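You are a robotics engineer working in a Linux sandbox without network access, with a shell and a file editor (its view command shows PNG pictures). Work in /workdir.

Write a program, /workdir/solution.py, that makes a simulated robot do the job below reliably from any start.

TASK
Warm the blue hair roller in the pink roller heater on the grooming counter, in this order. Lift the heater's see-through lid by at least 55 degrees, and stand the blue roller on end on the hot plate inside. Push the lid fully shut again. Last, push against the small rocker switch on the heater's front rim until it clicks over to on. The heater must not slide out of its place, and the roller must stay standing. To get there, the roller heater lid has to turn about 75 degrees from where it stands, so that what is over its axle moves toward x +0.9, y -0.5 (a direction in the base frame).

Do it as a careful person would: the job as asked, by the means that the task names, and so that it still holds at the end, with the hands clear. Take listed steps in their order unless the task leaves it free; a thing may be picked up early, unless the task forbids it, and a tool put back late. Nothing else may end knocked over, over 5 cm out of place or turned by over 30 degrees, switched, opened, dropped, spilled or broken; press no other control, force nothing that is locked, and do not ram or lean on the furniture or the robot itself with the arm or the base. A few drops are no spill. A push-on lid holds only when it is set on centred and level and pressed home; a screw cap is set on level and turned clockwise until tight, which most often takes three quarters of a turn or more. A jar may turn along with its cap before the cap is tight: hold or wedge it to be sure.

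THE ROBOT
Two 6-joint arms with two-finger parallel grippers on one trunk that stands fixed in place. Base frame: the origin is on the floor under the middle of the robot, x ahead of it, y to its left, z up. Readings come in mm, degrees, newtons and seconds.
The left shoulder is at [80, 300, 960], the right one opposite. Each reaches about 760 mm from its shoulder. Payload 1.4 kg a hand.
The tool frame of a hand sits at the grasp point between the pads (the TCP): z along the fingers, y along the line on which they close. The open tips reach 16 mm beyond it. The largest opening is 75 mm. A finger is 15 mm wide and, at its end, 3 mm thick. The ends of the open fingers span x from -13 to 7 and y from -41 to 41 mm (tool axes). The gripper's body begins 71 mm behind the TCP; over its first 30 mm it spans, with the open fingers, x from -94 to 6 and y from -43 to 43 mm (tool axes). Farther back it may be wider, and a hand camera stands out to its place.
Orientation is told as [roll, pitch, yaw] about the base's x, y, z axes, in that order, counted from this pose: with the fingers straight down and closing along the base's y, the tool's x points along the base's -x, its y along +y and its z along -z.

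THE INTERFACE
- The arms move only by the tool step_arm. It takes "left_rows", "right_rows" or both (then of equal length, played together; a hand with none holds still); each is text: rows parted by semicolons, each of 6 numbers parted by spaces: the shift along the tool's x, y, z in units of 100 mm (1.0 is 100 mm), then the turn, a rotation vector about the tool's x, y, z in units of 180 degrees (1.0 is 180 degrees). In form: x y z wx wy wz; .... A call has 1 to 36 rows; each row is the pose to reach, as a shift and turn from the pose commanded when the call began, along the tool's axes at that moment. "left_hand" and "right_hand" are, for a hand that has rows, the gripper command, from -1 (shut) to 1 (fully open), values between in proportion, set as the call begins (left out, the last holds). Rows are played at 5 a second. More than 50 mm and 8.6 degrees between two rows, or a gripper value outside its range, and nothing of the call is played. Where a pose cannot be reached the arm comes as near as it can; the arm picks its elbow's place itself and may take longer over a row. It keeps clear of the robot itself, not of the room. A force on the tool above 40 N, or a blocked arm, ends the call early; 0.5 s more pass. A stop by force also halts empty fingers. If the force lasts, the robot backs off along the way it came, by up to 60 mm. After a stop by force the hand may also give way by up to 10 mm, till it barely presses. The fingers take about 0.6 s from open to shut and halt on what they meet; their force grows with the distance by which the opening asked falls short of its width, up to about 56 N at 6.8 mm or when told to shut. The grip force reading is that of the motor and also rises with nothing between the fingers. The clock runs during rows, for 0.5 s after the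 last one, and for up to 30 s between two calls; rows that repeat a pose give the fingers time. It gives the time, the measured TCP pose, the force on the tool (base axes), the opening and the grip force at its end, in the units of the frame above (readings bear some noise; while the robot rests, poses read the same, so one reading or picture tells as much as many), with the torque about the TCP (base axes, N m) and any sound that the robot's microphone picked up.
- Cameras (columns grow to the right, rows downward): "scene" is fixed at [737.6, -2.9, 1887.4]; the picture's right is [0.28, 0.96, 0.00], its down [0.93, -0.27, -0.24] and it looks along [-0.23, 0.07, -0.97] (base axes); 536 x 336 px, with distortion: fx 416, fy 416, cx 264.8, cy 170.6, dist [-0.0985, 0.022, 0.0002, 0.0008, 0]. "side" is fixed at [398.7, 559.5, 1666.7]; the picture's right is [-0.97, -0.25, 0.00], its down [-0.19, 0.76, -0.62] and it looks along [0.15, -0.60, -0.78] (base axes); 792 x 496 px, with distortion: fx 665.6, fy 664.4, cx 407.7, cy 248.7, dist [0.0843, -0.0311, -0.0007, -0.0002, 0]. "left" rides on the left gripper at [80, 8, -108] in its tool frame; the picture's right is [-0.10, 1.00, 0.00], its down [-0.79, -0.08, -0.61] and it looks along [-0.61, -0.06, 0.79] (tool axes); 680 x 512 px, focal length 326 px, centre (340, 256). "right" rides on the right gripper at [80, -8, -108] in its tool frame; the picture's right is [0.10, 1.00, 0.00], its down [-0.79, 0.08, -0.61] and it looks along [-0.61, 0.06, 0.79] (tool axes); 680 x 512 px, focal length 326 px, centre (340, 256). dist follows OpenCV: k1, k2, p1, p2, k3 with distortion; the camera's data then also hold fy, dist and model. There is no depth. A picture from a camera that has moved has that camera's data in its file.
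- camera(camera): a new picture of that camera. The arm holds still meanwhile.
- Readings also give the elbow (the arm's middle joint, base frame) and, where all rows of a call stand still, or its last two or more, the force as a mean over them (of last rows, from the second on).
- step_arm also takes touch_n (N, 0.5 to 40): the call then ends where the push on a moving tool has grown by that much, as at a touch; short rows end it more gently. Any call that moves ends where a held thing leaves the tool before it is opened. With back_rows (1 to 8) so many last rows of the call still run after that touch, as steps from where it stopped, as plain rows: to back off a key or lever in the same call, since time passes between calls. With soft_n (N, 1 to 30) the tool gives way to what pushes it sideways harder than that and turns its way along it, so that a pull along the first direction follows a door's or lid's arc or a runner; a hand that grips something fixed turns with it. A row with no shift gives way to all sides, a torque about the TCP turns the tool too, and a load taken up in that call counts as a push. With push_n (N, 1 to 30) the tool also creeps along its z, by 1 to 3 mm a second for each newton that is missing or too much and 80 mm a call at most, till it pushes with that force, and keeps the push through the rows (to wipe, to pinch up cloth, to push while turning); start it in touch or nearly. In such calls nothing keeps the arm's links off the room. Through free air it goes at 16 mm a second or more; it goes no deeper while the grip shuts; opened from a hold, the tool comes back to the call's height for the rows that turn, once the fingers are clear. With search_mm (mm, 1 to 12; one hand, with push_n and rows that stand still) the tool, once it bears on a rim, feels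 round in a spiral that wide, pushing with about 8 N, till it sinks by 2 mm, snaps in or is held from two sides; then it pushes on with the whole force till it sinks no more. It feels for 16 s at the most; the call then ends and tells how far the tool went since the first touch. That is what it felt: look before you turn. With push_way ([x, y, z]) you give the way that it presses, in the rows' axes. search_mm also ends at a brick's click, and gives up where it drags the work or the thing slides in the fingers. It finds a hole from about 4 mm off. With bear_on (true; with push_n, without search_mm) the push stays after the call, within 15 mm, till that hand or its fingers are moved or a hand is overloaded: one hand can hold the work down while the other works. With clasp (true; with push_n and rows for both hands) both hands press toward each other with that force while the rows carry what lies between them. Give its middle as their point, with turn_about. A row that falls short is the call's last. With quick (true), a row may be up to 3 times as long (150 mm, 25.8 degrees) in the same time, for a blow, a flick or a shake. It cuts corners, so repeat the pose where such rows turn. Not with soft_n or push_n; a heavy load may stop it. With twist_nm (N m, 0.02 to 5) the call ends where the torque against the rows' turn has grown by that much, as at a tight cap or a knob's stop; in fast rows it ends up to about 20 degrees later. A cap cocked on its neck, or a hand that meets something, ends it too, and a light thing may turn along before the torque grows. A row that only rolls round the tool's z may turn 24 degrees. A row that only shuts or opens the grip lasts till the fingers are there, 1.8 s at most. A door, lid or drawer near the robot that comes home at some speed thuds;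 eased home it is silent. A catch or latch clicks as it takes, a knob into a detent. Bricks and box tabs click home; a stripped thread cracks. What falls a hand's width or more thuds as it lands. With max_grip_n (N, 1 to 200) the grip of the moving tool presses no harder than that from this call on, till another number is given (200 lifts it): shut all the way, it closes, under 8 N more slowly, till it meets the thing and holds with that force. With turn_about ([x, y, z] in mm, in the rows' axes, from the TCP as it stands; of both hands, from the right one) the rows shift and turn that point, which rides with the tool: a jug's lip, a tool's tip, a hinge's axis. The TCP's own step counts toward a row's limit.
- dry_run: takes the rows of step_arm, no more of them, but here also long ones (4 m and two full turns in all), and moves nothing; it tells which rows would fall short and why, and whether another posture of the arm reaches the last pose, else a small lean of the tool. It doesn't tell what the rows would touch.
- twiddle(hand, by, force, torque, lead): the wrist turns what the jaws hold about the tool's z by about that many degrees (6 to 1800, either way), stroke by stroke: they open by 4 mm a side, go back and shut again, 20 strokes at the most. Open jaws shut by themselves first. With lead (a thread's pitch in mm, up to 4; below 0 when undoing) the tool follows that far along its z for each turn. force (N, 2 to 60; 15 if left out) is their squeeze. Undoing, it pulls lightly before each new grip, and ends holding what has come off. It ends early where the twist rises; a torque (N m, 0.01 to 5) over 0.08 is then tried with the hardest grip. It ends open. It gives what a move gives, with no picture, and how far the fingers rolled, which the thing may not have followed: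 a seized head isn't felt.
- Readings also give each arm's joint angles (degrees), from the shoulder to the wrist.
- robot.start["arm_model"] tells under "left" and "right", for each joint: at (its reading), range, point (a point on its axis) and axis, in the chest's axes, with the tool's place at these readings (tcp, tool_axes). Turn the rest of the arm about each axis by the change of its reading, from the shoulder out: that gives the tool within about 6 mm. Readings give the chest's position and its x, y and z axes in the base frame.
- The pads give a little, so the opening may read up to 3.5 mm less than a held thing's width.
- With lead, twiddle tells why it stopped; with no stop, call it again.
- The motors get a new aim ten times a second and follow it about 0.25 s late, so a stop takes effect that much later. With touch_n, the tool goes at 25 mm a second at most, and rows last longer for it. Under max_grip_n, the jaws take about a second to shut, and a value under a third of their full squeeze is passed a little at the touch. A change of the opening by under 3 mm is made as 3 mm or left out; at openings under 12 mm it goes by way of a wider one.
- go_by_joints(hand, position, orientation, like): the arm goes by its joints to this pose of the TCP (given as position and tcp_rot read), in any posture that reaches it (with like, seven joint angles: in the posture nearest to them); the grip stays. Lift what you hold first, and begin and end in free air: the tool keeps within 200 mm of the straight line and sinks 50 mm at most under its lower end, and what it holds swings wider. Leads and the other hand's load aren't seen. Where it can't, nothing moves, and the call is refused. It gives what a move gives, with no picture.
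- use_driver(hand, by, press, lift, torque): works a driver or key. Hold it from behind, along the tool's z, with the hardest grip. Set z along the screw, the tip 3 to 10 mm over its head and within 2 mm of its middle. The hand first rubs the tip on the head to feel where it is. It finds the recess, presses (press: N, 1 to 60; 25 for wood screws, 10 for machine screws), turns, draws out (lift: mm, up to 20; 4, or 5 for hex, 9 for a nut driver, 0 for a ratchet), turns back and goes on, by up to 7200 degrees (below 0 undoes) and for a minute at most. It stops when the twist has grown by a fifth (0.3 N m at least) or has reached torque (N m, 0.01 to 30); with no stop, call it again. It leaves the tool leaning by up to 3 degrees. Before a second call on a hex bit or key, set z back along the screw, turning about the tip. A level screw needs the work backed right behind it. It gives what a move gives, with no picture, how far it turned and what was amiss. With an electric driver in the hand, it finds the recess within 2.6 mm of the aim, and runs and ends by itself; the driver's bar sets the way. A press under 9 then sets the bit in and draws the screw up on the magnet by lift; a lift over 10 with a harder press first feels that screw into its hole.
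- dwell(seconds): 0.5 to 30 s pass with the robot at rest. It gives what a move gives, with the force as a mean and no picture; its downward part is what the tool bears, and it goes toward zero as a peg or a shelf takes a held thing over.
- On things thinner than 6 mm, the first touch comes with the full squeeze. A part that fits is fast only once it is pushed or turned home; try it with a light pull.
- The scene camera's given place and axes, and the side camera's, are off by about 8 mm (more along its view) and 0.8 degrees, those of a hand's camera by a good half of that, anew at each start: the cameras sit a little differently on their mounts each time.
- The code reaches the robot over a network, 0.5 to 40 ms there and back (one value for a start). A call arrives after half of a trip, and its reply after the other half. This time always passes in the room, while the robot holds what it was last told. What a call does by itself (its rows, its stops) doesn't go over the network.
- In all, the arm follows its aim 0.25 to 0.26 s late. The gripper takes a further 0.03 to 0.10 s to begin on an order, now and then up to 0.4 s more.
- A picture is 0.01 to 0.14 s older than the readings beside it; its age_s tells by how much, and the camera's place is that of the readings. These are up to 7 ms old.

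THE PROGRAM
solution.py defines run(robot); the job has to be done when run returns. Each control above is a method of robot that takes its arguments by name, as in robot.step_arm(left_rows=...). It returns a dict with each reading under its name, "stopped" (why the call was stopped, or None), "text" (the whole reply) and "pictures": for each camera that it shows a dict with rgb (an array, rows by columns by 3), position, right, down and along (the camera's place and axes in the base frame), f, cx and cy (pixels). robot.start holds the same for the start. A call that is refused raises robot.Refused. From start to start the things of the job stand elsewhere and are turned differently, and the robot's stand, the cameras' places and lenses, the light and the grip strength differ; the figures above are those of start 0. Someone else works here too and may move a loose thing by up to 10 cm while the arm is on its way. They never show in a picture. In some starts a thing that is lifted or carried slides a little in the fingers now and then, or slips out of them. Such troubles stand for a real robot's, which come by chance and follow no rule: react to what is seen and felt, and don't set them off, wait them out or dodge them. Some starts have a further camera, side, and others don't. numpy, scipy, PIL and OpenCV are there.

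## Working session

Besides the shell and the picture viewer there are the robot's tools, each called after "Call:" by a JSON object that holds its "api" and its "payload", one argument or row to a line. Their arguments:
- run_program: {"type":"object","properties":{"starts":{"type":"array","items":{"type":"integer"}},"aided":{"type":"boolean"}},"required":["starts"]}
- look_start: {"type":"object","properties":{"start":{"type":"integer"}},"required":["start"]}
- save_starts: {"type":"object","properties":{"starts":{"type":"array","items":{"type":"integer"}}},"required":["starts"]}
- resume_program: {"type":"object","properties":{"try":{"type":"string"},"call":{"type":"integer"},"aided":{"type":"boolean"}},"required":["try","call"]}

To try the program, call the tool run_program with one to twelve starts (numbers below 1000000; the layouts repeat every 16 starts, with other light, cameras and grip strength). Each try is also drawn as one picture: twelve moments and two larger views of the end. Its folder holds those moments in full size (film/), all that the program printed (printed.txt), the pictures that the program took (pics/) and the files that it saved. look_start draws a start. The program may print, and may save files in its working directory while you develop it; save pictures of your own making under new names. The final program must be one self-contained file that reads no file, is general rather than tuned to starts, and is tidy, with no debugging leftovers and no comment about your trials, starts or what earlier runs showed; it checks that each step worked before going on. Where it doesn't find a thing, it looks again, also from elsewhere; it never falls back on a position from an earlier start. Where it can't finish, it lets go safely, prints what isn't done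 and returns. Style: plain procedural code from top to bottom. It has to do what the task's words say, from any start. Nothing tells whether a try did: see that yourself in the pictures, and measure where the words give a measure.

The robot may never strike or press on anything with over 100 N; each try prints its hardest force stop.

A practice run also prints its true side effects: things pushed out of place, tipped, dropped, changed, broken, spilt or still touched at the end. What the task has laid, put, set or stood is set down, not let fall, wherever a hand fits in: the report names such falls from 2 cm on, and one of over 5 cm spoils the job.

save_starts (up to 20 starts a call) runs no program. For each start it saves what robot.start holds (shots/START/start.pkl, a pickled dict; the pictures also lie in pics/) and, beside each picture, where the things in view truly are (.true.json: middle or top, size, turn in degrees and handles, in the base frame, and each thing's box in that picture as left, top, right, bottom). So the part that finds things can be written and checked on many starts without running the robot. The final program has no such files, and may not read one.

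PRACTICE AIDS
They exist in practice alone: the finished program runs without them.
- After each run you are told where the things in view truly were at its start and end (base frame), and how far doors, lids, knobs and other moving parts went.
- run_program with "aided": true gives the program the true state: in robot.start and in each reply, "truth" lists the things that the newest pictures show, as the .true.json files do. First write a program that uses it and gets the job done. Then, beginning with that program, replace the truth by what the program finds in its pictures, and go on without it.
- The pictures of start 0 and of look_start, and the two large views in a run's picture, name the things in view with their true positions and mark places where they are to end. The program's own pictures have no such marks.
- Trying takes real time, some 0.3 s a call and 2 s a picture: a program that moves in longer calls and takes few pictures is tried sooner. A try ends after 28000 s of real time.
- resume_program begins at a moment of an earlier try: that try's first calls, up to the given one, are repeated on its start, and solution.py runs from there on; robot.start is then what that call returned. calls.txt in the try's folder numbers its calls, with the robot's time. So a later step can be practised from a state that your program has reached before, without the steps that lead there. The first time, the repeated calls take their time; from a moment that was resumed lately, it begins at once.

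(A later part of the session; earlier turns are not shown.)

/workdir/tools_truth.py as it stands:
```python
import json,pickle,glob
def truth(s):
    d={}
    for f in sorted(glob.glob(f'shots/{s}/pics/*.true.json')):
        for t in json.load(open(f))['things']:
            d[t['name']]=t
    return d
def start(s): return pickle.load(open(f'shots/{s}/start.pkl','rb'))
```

View /workdir/v/scene0.png

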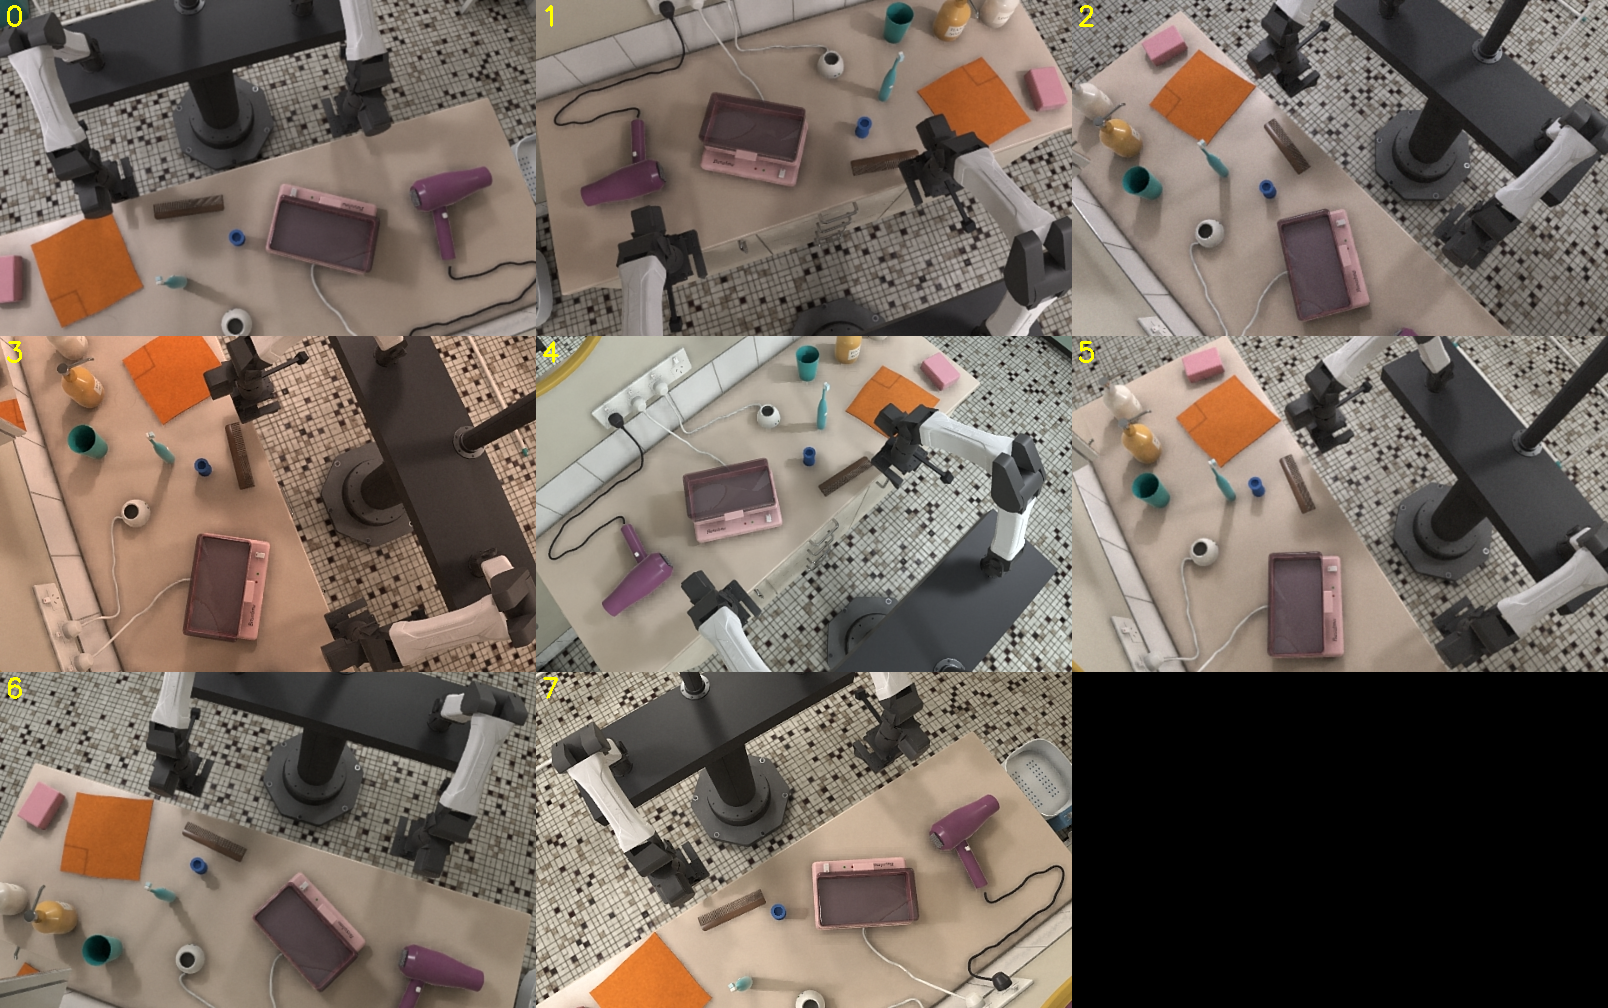

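View /workdir/v/scene1.png

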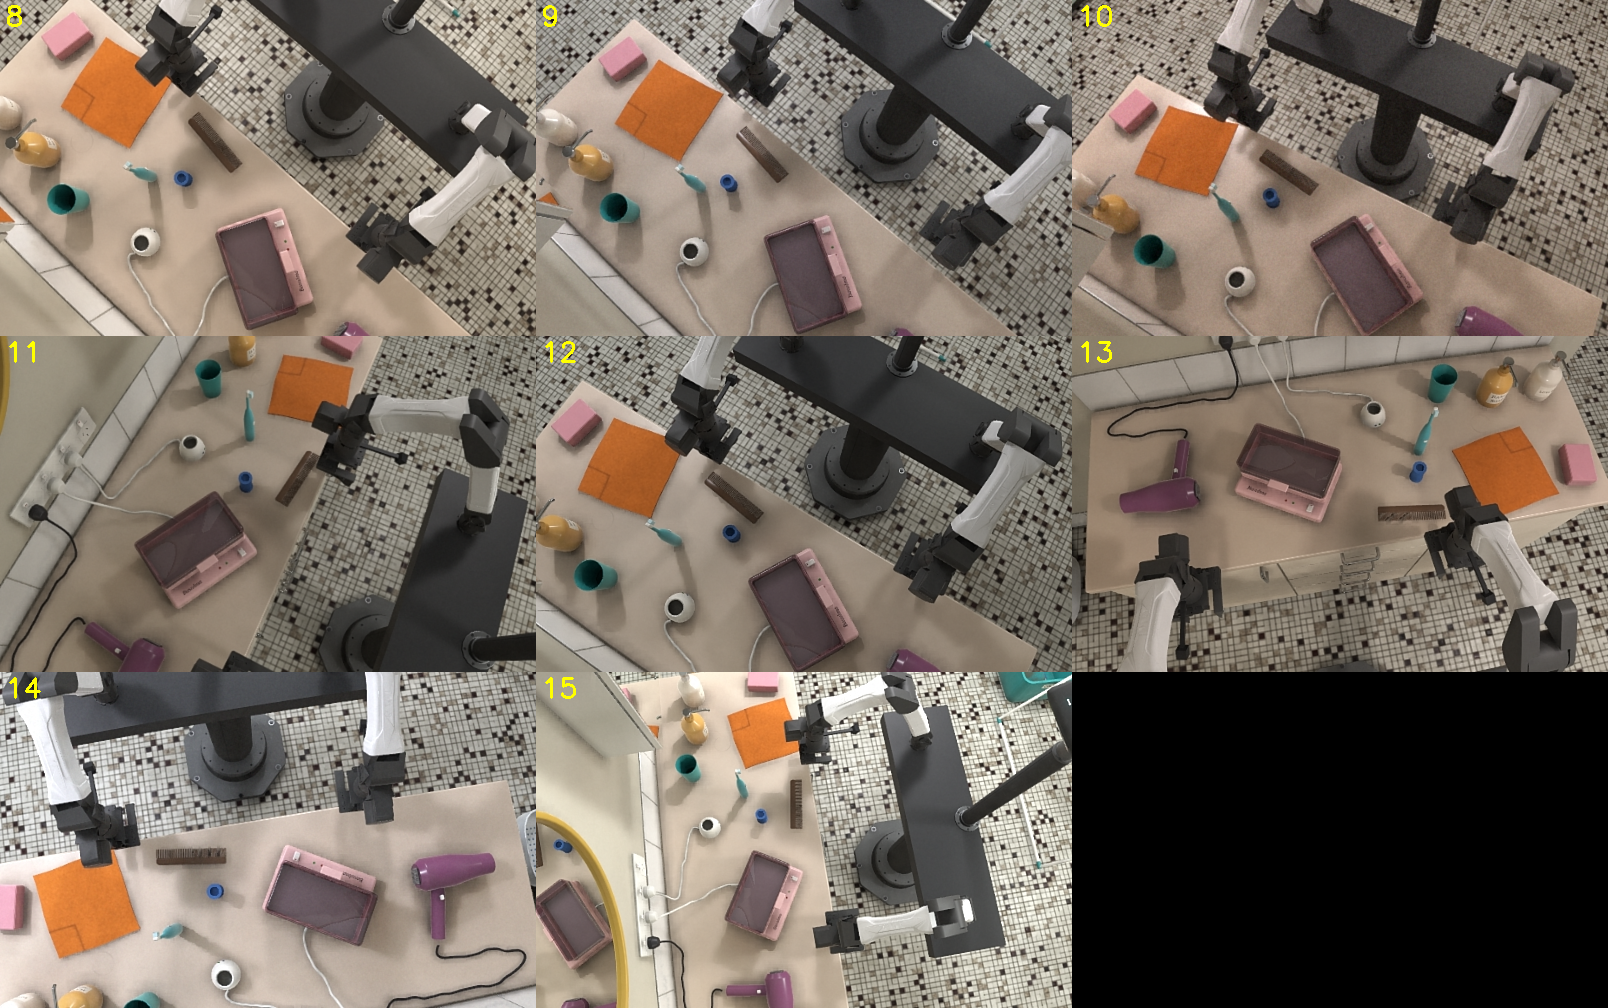

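View /workdir/v/side0.png

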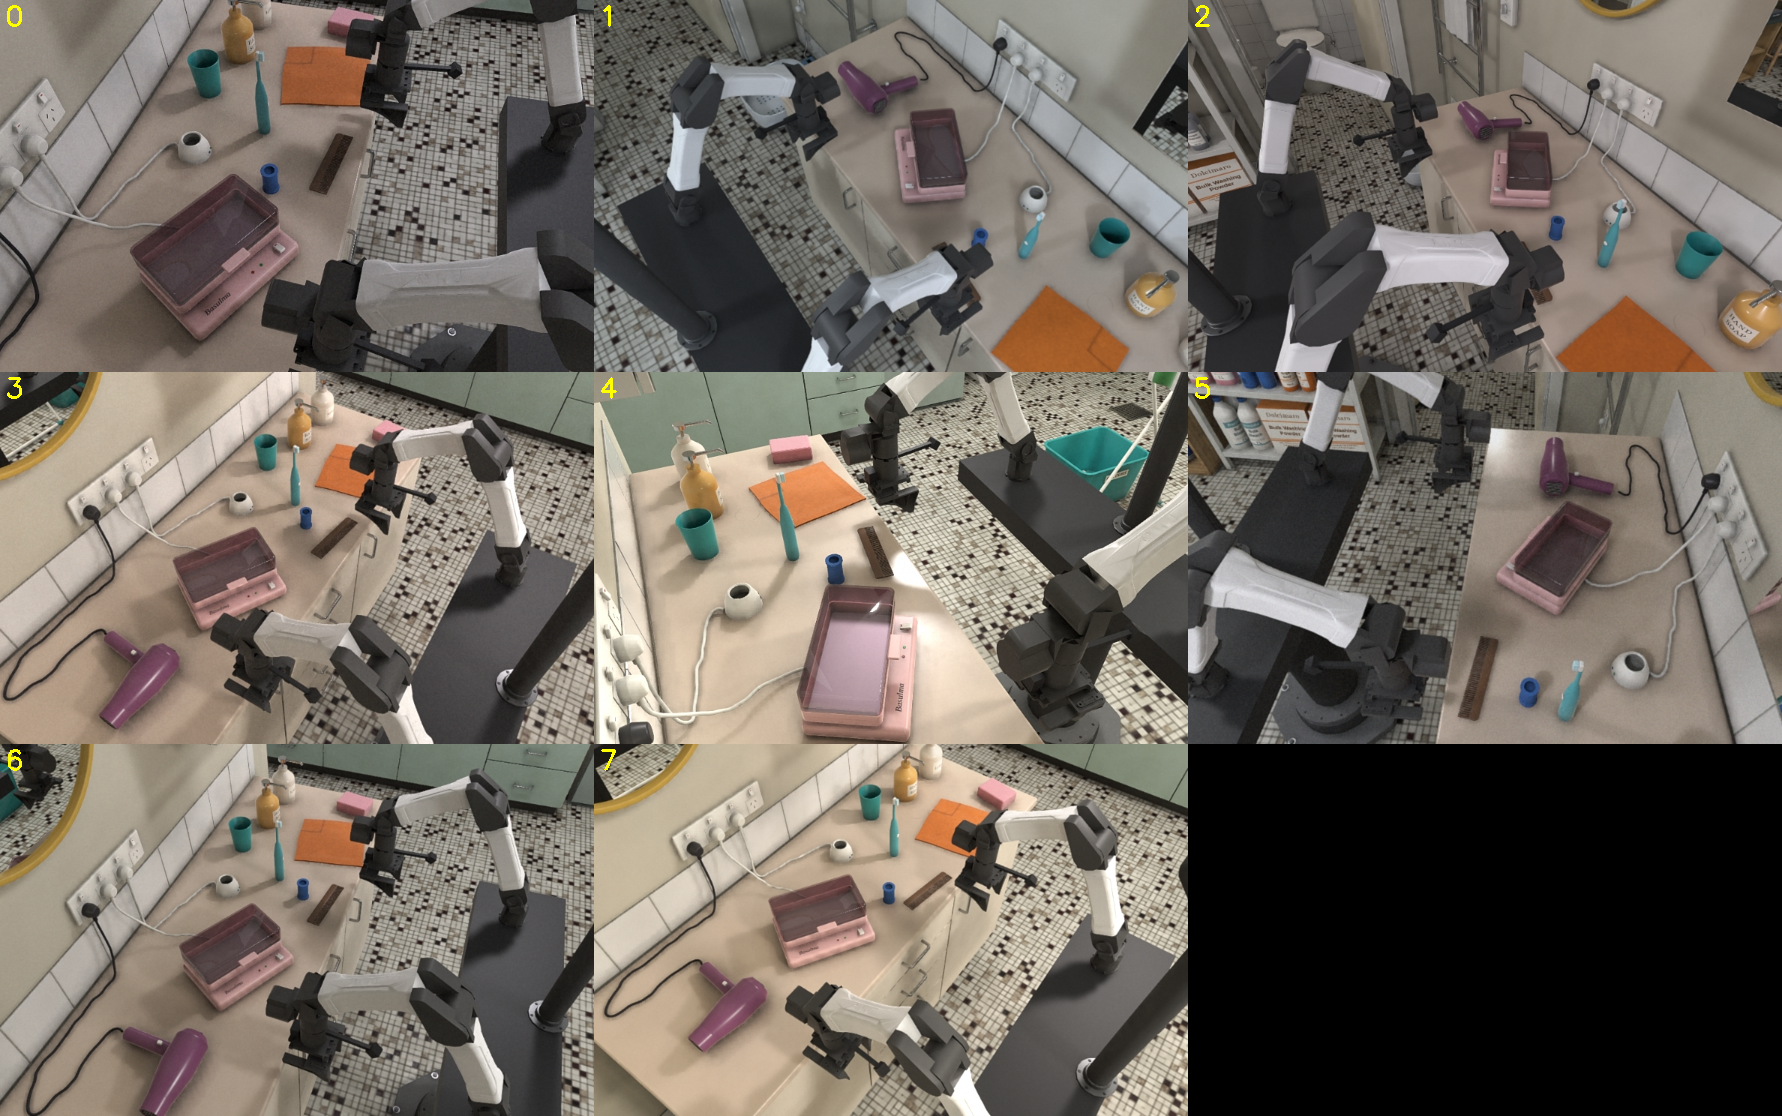

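```bash
cd /workdir; cat > cam.py <<'E'
import numpy as np, cv2
def project(p,P):
    P=np.atleast_2d(np.asarray(P,float))-p['position']
    x=P@p['right']/(P@p['along']); y=P@p['down']/(P@p['along'])
    if 'dist' in p:
        k1,k2,p1,p2,k3=p['dist']; r2=x*x+y*y; k=1+k1*r2+k2*r2**2+k3*r2**3
        x,y=x*k+2*p1*x*y+p2*(r2+2*x*x), y*k+p1*(r2+2*y*y)+2*p2*x*y
    return np.c_[p['f']*x+p['cx'],p.get('fy',p['f'])*y+p['cy']]
E
python3 -c "
from tools_truth import *
from cam import *
ims=[]
for s in [0,3,4,1,7,6]:
    p=start(s)['pictures']['side']; c=project(p,truth(s)['roller heater']['centre'])[0].astype(int)
    im=cv2.copyMakeBorder(p['rgb'],200,200,200,200,0)
    r=130 if s in (0,4) else 90
    im=im[c[1]+200-r-15:c[1]+200+r-15,c[0]+200-r:c[0]+200+r]
    ims.append(cv2.resize(im,(600,600),interpolation=cv2.INTER_CUBIC))
cv2.imwrite('v/a.png',np.vstack([np.hstack(ims[:3]),np.hstack(ims[3:])])[...,::-1])
"
```

```text
(no output)
```

View /workdir/v/a.png

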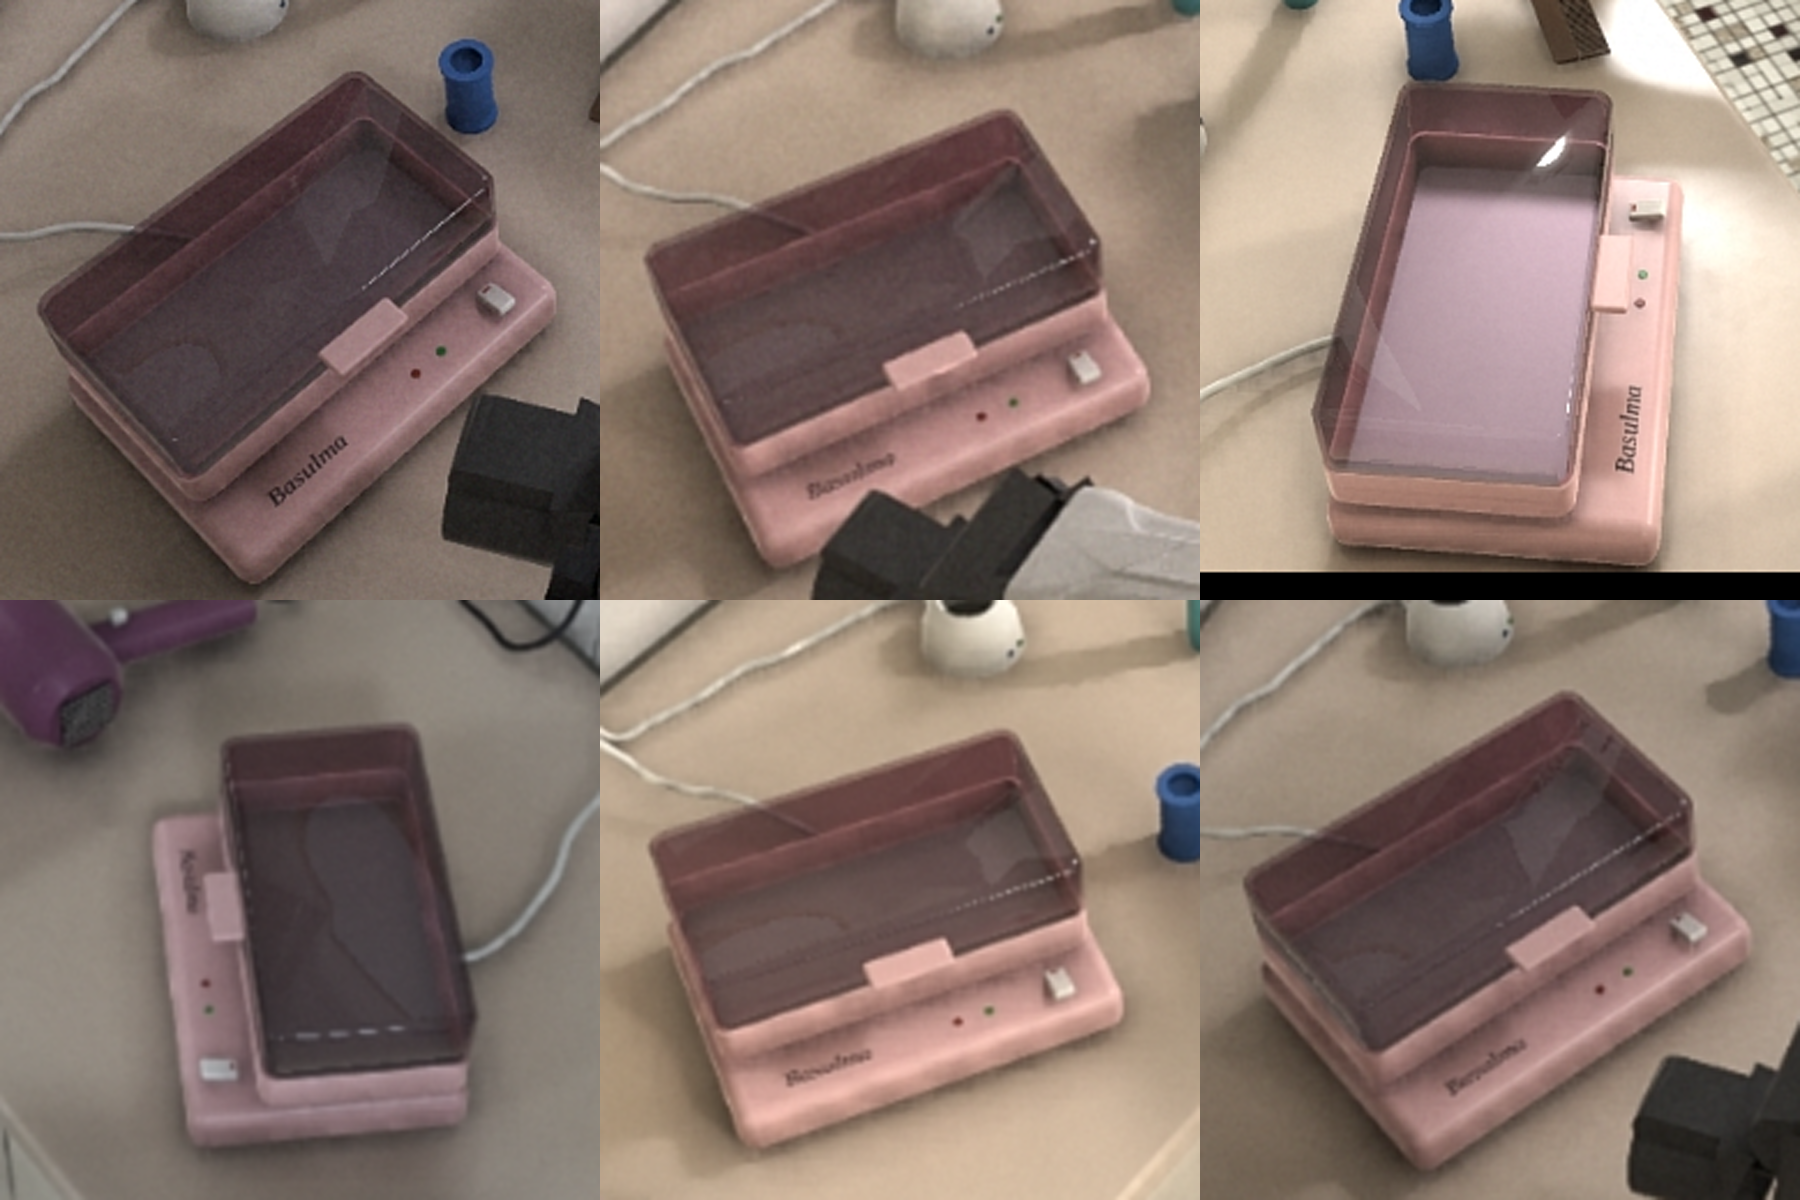

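```bash
cd /workdir; cat > kin.py <<'E'
import numpy as np
from scipy.spatial.transform import Rotation as Rot
R0=np.diag([-1.,1,-1])
def rpy2R(r): return Rot.from_euler('xyz',r,degrees=True).as_matrix()@R0
def R2rpy(R): return Rot.from_matrix(R@R0).as_euler('xyz',degrees=True)
def aim(az,pitch,roll=0):
    return Rot.from_euler('z',az,degrees=True).as_matrix()@Rot.from_euler('y',pitch-90,degrees=True).as_matrix()@R0@Rot.from_euler('z',roll,degrees=True).as_matrix()
def fk(m,q,chest=(0,0,960.)):
    R=np.eye(3);t=np.zeros(3); pts=[]; axs=[]
    for i in range(7):
        a=np.array(m['axis'][i]);p=np.array(m['point'][i])
        pts.append(R@p+t+chest); axs.append(R@a)
        if not a.any(): continue
        Ri=Rot.from_rotvec(a/np.linalg.norm(a)*np.radians(q[i]-m['at'][i])).as_matrix()
        t=t+R@(p-Ri@p);R=R@Ri
    return R@np.array(m['tcp'])+t+chest, R@np.array(m['tool_axes']).T, np.array(pts), np.array(axs)
def ik(m,p,R,q0=None):
    q=np.array(m['at'] if q0 is None else q0,float); lo,hi=np.array(m['range']).T.copy(); lo[3]=16
    for it in range(60):
        pp,RR,pts,axs=fk(m,q)
        e=np.r_[p-pp,300*Rot.from_matrix(R@RR.T).as_rotvec()]
        J=np.vstack([np.cross(axs,pp-pts).T,300*axs.T])
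        dq=np.degrees(np.linalg.solve(J.T@J+100*np.eye(7),J.T@e))
        q=np.clip(q+dq*min(1,15/(abs(dq).max()+1e-9)),lo,hi)
        if abs(dq).max()<0.01:break
    return q,np.linalg.norm(e)
E
cat > explore_lib.py <<'E'
import numpy as np, pickle, time
from scipy.spatial.transform import Rotation as Rot
R0=np.diag([-1.,1,-1])
def rpy2R(r): return Rot.from_euler('xyz',r,degrees=True).as_matrix()@R0
def R2rpy(R): return Rot.from_matrix(R@R0).as_euler('xyz',degrees=True)
def aim(az,pitch,roll=0):
    return Rot.from_euler('z',az,degrees=True).as_matrix()@Rot.from_euler('y',pitch-90,degrees=True).as_matrix()@R0@Rot.from_euler('z',roll,degrees=True).as_matrix()
S={'log':[]}
def init(robot):
    S['r']=robot; S['last']=robot.start; S['truth']={}
    for h in('left','right'): S[h]=meas(h)
    note(robot.start,'start')
def note(r,tag):
    for t in r.get('truth',[]) or []: S['truth'][t['name']]=t
    if 'left_position' in r: S['last']=r
    S['log'].append((tag,r))
    return r
def meas(h): return np.array(S['last'][h+'_position'],float), rpy2R(S['last'][h+'_tcp_rot'])
def show(h,tag=''):
    r=S['last']; p,R=meas(h); c,C=S[h]
    print(tag,h,'t',r['t'],'p',p,'err',np.round(p-c,1),np.round(np.degrees(Rot.from_matrix(R@C.T).as_rotvec()),1),'F',r[h+'_contact_force'],'w',r[h+'_width'],'q',r[h+'_joint angles'],r['stopped'],[k for k in r.get('pictures',{})], r.get('sound'))
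def path(h,poses,mm=30,deg=6,hold=1,tag='',**kw):
    pts=[];p0,Q0=S[h]
    for p,R in poses:
        p=np.array(p,float); w=Rot.from_matrix(Q0.T@R).as_rotvec()
        n=int(max(1,np.ceil(np.linalg.norm(p-p0)/mm),np.ceil(np.degrees(np.linalg.norm(w))/deg)))
        for i in range(1,n+1): pts.append((p0+(p-p0)*i/n,Q0@Rot.from_rotvec(w*i/n).as_matrix()))
        p0,Q0=p,R
    pts+=[pts[-1]]*hold
    while pts:
        ch,pts=pts[:24],pts[24:]; c,C=S[h]
        rows=';'.join(' '.join('%.5f'%v for v in np.r_[C.T@(p-c)/100,Rot.from_matrix(C.T@R).as_rotvec()/np.pi]) for p,R in ch)
        r=note(S['r'].step_arm(**{h+'_rows':rows},**kw),tag); S[h]=ch[-1]
        if r['stopped']: print(r['text']); break
    show(h,tag); return r
def move(h,p,R,**kw): return path(h,[(p,R)],**kw)
def pic(c,tag=''):
    return note(S['r'].camera(camera=c),tag)
def save(): pickle.dump(S['log'],open('log.pkl','wb'))
E
cat explore_lib.py - > solution.py <<'E'
def run(robot):
    init(robot); T=S['truth']
    o=np.array(T['roller heater']['centre']); o[2]=850
    b=np.array([.866,-.5,0]); l=np.array([.5,.866,0]); z=np.array([0,0,1.])
    H=lambda x,y,h:o+b*x+l*y+z*h
    r=move('left',[400,300,1050],aim(0,90)); print(r['text']); print(r.keys())
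    move('left',H(-130,0,200),aim(-30,70)); r=pic('left'); print(r['text'],r.keys())
    move('left',H(-130,0,140),aim(-30,60),left_hand=-1); pic('left')
    move('left',H(-130,0,100),aim(-30,35),left_hand=1); pic('left')
    move('left',H(-130,0,150),aim(-30,20)); pic('left')
    move('left',H(-130,0,150),aim(-30,10,90)); pic('left'); pic('side'); pic('scene')
    move('left',H(-130,0,150),aim(-30,10,0))
    move('left',H(-130,0,150),aim(-30,10,-90)); pic('left'); pic('side')
    move('left',H(-130,0,200),aim(-30,40,0))
    move('right',[400,-300,1050],aim(0,90))
    move('right',[500,-100,1050],aim(30,60)); pic('right')
    move('right',[520,-50,1020],aim(45,45)); pic('right')
    move('left',[500,130,1100],aim(0,0,0))
    move('right',[450,-50,1130],aim(70,35)); pic('right')
    move('left',[500,130,1100],aim(0,0,90),left_hand=-0.5); pic('right')
    move('left',[500,130,1100],aim(0,0,0))
    move('left',[500,130,1100],aim(0,0,-90),left_hand=1); pic('right')
    save()
E
```

```text
(no output)
```

Call:
{"api": "run_program", "payload": {
  "starts": [0],
  "aided": true
}}

```text
start 0: the program ran to its end; ended at 44 s after 31 calls; force stops 0; side effects: none; picture: runs/002_start0/film.png
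truly, at the start (base frame, mm): roller heater lid middle [683.0, 148.0, 950.0], turned to -0.0 degrees (shut 0.0, open 95.0); blue hair roller middle [633.0, -43.0, 878.0], turned -76.0 degrees; roller heater hot plate top [684.0, 148.0, 889.0], turned -120.0 degrees; roller heater switch middle [569.0, 116.0, 889.0], turned to -12.0 degrees (shut -12.0, open 12.0); comb middle [524.0, -140.0, 852.0], turned -98.0 degrees; orange flannel middle [595.0, -421.0, 853.0], its own corners [[464.0, -334.0, 853.0], [506.0, -548.0, 853.0], [722.0, -506.0, 853.0], [680.0, -292.0, 853.0]], 100% lying open; roller heater middle [667.0, 158.0, 882.0], turned -120.0 degrees; electric toothbrush middle [694.0, -200.0, 958.0], turned -90.0 degrees; hair dryer middle [727.0, 490.0, 889.0], turned -90.0 degrees; pink bath sponge middle [574.0, -620.0, 870.0]; grooming counter top drawer middle [640.0, 0.0, 709.0], slid to 0.0 (shut 0.0, open 336.0)
truly, at the end (base frame, mm): roller heater lid middle [683.0, 148.0, 950.0], turned to -0.0 degrees (shut 0.0, open 95.0); blue hair roller middle [633.0, -43.0, 878.0], turned -76.0 degrees; roller heater hot plate top [684.0, 148.0, 889.0], turned -120.0 degrees; roller heater switch middle [569.0, 116.0, 889.0], turned to -12.0 degrees (shut -12.0, open 12.0); comb middle [524.0, -140.0, 852.0], turned -98.0 degrees; roller heater middle [667.0, 158.0, 882.0], turned -120.0 degrees; electric toothbrush middle [694.0, -200.0, 958.0], turned -90.0 degrees; grooming counter top drawer middle [640.0, 0.0, 709.0], slid to 0.0 (shut 0.0, open 336.0); toothbrush charger middle [824.0, -100.0, 871.0], turned -90.0 degrees; hair dryer middle [727.0, 490.0, 889.0], turned -90.0 degrees
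truly, parts that move: roller heater lid turns from 0 (shut) to 95 (open) degrees: -0 at the start, -0 to -0 on the way, -0 at the end; roller heater switch turns from -12 (shut) to 12 (open) degrees: -12 at the start, -12 to -12 on the way, -12 at the end; grooming counter top drawer slides from 0 (shut) to 336 (open) mm: 0 at the start, 0 to 0 on the way, 0 at the end; hair dryer switch slides from 0 (shut) to 20 (open) mm: 0 at the start, 0 to 0 on the way, 0 at the end; hand soap pump head slides from 0 (shut) to 16 (open) mm: -0 at the start, -0 to -0 on the way, -0 at the end
9.9, 85.3, -15.3] None [] None
taken dict_keys(['stopped', 'text', 'taken', 'truth', 'pictures'])
 left t 4.3 p [516.3 242.1 949.8] err [-38.1  19.1 -40.2] [1.  2.5 6.8] F [-9.3, -0.5, -2.7] w 0.0 q [5.7, 27.1, 0.0, 79.2, 47.7, 81.8, -15.5] None [] None
 left t 6.1 p [511.  242.  901.8] err [-43.4  19.  -48.2] [1.6 4.6 6.4] F [4.3, -1.2, -0.5] w 74.8 q [2.6, 14.5, 0.0, 118.7, -1.3, 73.6, -13.3] None [] None
 left t 7.4 p [513.8 241.3 954.1] err [-40.6  18.3 -45.9] [1.7 4.6 6.6] F [3.3, -0.9, -0.1] w 74.8 q [0.9, 6.1, 0.0, 127.5, -16.9, 69.4, -9.4] None [] None
 left t 11.4 p [514.3 240.7 958.7] err [-40.1  17.7 -41.3] [0.8 4.  6.8] F [0.6, -1.7, 0.9] w 74.8 q [7.0, 10.5, 0.0, 146.4, -52.4, 74.0, -92.9] None [] None
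 left t 15.2 p [512.4 240.8 957.2] err [-42.   17.8 -42.8] [1.4 3.6 6.5] F [-2.9, -0.4, -0.7] w 74.8 q [-0.2, 6.5, 0.0, 137.5, -39.0, 67.0, -5.6] None [] None
 left t 18.9 p [514.7 240.8 959.4] err [-39.7  17.8 -40.6] [1.6 3.6 6.5] F [-0.1, -0.9, 1.9] w 74.8 q [-8.0, 16.3, 0.0, 137.5, -47.6, 59.5, 81.9] None [] None
 left t 22.9 p [ 516.6  240.3 1008.1] err [-37.8  17.3 -41.9] [0.4 3.9 6.6] F [-3.7, 0.5, -1.2] w 74.8 q [3.1, 11.5, 0.0, 94.7, 29.6, 74.6, -13.3] None [] None
 right t 24.4 p [ 397.5 -299.5 1008.4] err [ -2.5   0.5 -41.6] [ 0.3 -0.2  0.3] F [-2.6, -0.4, -2.1] w 75.1 q [0.0, 25.5, 0.0, 66.7, 87.6, 89.7, -0.3] None [] None
 right t 26.8 p [ 495.1 -104.2 1010. ] err [ -4.9  -4.2 -40. ] [-0.   0.4 -0.5] F [-6.3, -2.6, -2.2] w 75.1 q [23.6, 29.5, 0.0, 62.6, 58.4, 87.0, -5.0] None [] None
 right t 28.3 p [519.7 -51.9 976.2] err [ -0.3  -1.9 -43.8] [-0.1  0.7 -0.6] F [3.7, 2.6, 1.3] w 75.1 q [25.1, 27.0, 0.0, 80.2, 30.2, 76.3, -13.8] None [] None
 left t 30.9 p [ 478.4  140.3 1061. ] err [-21.6  10.3 -39. ] [0.4 4.  6.5] F [1.1, 0.4, 1.9] w 74.8 q [34.9, -2.7, 0.0, 129.9, -31.9, 131.3, 2.9] None [] None
 right t 32.6 p [ 450.1  -49.5 1080.8] err [  0.1   0.5 -49.2] [-0.3  0.4 -0.4] F [0.2, 0.4, -2.0] w 75.1 q [22.7, 13.9, 0.0, 78.4, 44.0, 53.3, -31.7] None [] None
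 left t 36.3 p [ 478.1  141.  1061.9] err [-21.9  11.  -38.1] [0.3 3.8 6.5] F [1.2, 0.4, 1.0] w 18.4 q [40.6, 8.3, 0.0, 129.7, -42.4, 137.0, -86.5] None [] None
 left t 40.1 p [ 479.3  139.5 1059.4] err [-20.7   9.5 -40.6] [1.  3.9 6.7] F [2.6, -2.8, 0.1] w 18.4 q [35.1, -2.0, 0.0, 129.9, -32.8, 131.7, 2.1] None [] None
 left t 43.8 p [ 478.   141.  1060.5] err [-22.   11.  -39.5] [1.3 4.1 6.6] F [0.5, -1.1, 2.1] w 75.1 q [28.5, -4.0, 0.0, 142.5, -43.6, 125.1, 91.3] None [] None
```

```bash
cd /workdir; ls -R runs/002_start0; head -c 3000 runs/002_start0/printed.txt; head -12 runs/002_start0/calls.txt | cut -c1-250
```

```text
runs/002_start0:
calls.txt
film
film.png
log.pkl
pics
printed.txt
solution.py

runs/002_start0/film:
00_0s.png
01_6s.png
02_11s.png
03_11s.png
04_11s.png
05_19s.png
06_24s.png
07_31s.png
08_36s.png
09_36s.png
10_44s.png
11_44s.png

runs/002_start0/pics:
000_left.json
000_left.png
000_right.json
000_right.png
000_scene.json
000_scene.png
000_side.json
000_side.png
003_left.json
003_left.png
005_left.json
005_left.png
008_left.json
008_left.png
010_left.json
010_left.png
013_left.json
013_left.png
014_side.json
014_side.png
015_scene.json
015_scene.png
019_left.json
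019_left.png
020_side.json
020_side.png
025_right.json
025_right.png
027_right.json
027_right.png
031_right.json
031_right.png
034_right.json
034_right.png
038_right.json
038_right.png
 left t 1.6 p [ 397.9  300.4 1002.6] err [ -2.1   0.4 -47.4] [-0.4  0.8  0. ] F [-2.0, 1.1, -2.8] w 75.1 q [-0.2, 26.4, 0.0, 66.9, 87.6, 89.6, -0.3] None [] None
t: 1.6
left_position: [397.9, 300.4, 1002.6]
left_tcp_rot: [-0.4, 0.8, 0.0]
left_contact_force: [-2.0, 1.1, -2.8]
left_ft_torque: [0.0, -0.03, -0.04]
left_width: 75.1
left_finger_force: 0.1
left_joint angles: [-0.2, 26.4, 0.0, 66.9, 87.6, 89.6, -0.3]
left_elbow: [197.2, 300.9, 1196.9]
left hand out of reach, approached as far as the arm can: row 5 (row 5: joint 4 at its end (1 is at the shoulder); short by 16.0 mm and 0.0 degrees)
right_position: [397.1, -299.9, 884.1]
right_tcp_rot: [0.3, 0.0, 0.2]
right_contact_force: [0.8, 0.1, 0.7]
right_ft_torque: [-0.05, -0.02, 0.0]
right_width: 75.1
right_finger_force: 0.1
right_joint angles: [-0.1, 26.8, 0.0, 93.3, 59.9, 89.7, -0.3]
right_elbow: [199.0, -300.0, 1196.1]
left joints allow a turn about the tool's z of: [120.0, -120.0]
chest position: [-0.2, 0.0, 959.9]
chest axes: [[1.0, 0.0, 0.0], [0.0, 1.0, 0.0], [0.0, 0.0, 1.0]]
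dict_keys(['stopped', 'text', 't', 'left_position', 'left_tcp_rot', 'left_contact_force', 'left_ft_torque', 'left_width', 'left_finger_force', 'left_joint angles', 'left_elbow', 'left hand out of reach, approached as far as the arm can', 'right_position', 'right_tcp_rot', 'right_contact_force', 'right_ft_torque', 'right_width', 'right_finger_force', 'right_joint angles', 'right_elbow', "left joints allow a turn about the tool's z of", 'chest position', 'chest axes', 'truth', 'pictures'])
 left t 3.2 p [ 511.6  244.1 1007.3] err [-42.8  21.1 -42.7] [1.8 5.8 7.2] F [-8.1, 0.7, -3.2] w 75.1 q [6.8, 48.0, 0.0, 28.8, 89.9, 85.3, -15.3] None [] None
taken dict_keys(['stopped', 'text', 'taken', 'truth', 'pictures'])
 left t 4.3 p [516.3 242.1 949.8] err [-38.1  19.1 -40.2] [1.  2.5 6.8] F [-9.3, -0.5, -2.7] w 0.0 q [5.7, 27.1, 0.0, 79.2, 47.7, 81.8, -15.5] None [] None
 left t 6.1 p [511.  242.  901.8] err [-43.4  19.  -48.2] [1.6 4.6 6.4] F [4.3, -1.2, -0.5] w 74.8 q [2.6, 14.5, 0.0, 118.7, -1.3, 73.6, -13.3] None [] None
 left t 7.4 p [513.8 241.3 954.1] err [-40.6  18.3 -45.9] [1.7 4.6 6.6] F [3.3, -0.9, -0.1] w 74.8 q [0.9, 6.1, 0.0, 127.5, -16.9, 69.4, -9.4] None [] None
 left t 11.4 p [514.3 240.7 958.7] err [-40.1  17.7 -41.3] [0.8 4.  6.8] F [0.6, -1.7, 0.9] w 74.8 q [7.0, 10.5, 0.0, 146.4, -52.4, 74.0, -92.9] None [] None
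 left t 15.2 p [512.4 240.8 957.2] err [-42.   17.8 -42.8] [1.4 3.6 6.5] F [-2.9, -0.4, -0.7] w 74.8 q [-0.2, 6.5, 0.0, 137.5, -39.0, 67.0, -5.6] None [] None
 left t 18.9 p [514.7 240.8 959.4] err [-39.7  17.8 -40.6] [1.6 3.6 6.5] F [-0.1, -0.9, 1.9] w 74.8 q [-8.0, 16.3, 0.0, 137.5, -47.6, 59.5, 81.9] None [] None
 left t 22.9 p [ 516.6  240.3 1008.1] err [-37.8  17.3 -41.9] [0.4 3.9 6.6] F [-3.7, 0.5, -1.2] w 74.8 q [3.1, 11.5, 0.0, 94.7, 29.6, 74.6, -13.3] None [] None
 right t 24.4 p [ 397.5 -299.5 1008.4] err [ -2.5   0.5 -41.6] [ 0.3 -0.2  0.3] F [-2.6, -0.4, -2.1] w 75.1 q [0.0, 25.5, 0.0, 66.71 1.6 s step_arm
2 3.2 s step_arm
3 3.2 s camera
4 4.3 s step_arm
5 4.3 s camera
6 6.1 s step_arm
7 6.1 s camera
8 7.4 s step_arm
9 7.5 s camera
10 11.4 s step_arm
11 11.4 s camera
12 11.4 s camera
```

```bash
cd /workdir; cat > mont.py <<'E'
import sys,cv2,numpy as np
def mont(ims,out,cols=3,w=None):
    ims=[cv2.imread(i) if isinstance(i,str) else i for i in ims]
    H,W=ims[0].shape[:2]
    if w: H,W=int(H*w/W),w
    ims=[cv2.resize(i,(W,H),interpolation=cv2.INTER_AREA if i.shape[1]>W else cv2.INTER_CUBIC) for i in ims]
    while len(ims)%cols: ims.append(ims[0]*0)
    cv2.imwrite(out,np.vstack([np.hstack(ims[i:i+cols]) for i in range(0,len(ims),cols)]))
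if __name__=='__main__': mont(sys.argv[3:],'v/a.png',int(sys.argv[1]),int(sys.argv[2]))
E
cd runs/002_start0/pics; P=$PWD; cd /workdir; python3 mont.py 3 600 $P/003_left.png $P/005_left.png $P/008_left.png $P/013_left.png $P/019_left.png $P/025_right.png $P/031_right.png $P/034_right.png $P/038_right.png
```

```text
(no output)
```

View /workdir/v/a.png

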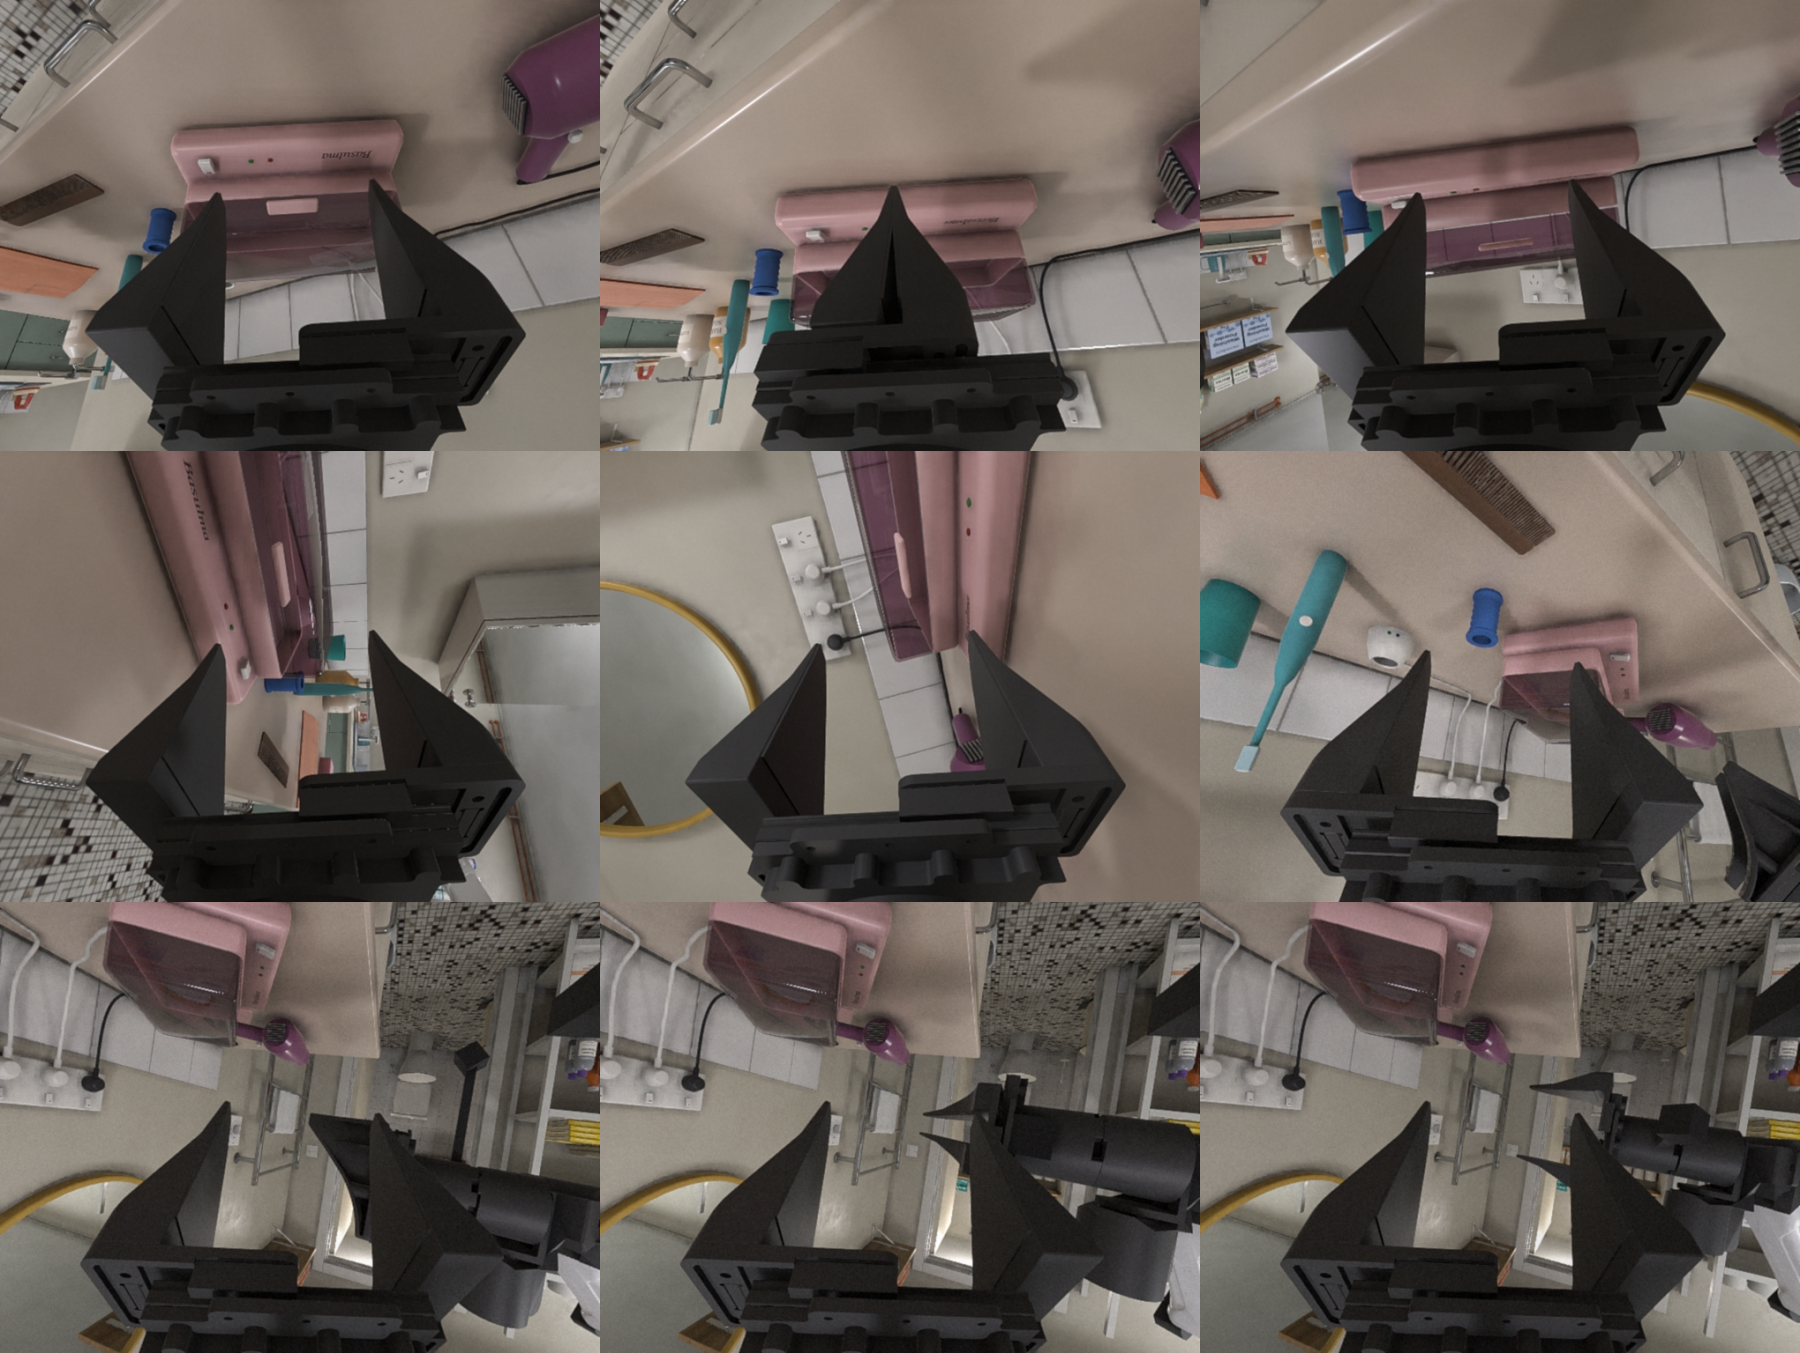

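```bash
cd /workdir; python3 -c "
import cv2,numpy as np
from mont import mont
P='runs/002_start0/pics/'
g=lambda im:(255*(im/255.)**0.55).astype(np.uint8)
a=g(cv2.imread(P+'031_right.png'))[130:430,320:680][::-1,::-1]
b=g(cv2.imread(P+'034_right.png'))[130:430,320:680][::-1,::-1]
c=g(cv2.imread(P+'014_side.png'))[196:496,250:610]
d=g(cv2.imread(P+'025_right.png'))[262:512,380:680][::-1,::-1]
mont([a,b,c,d],'v/a.png',2,720)
"
```

```text
(no output)
```

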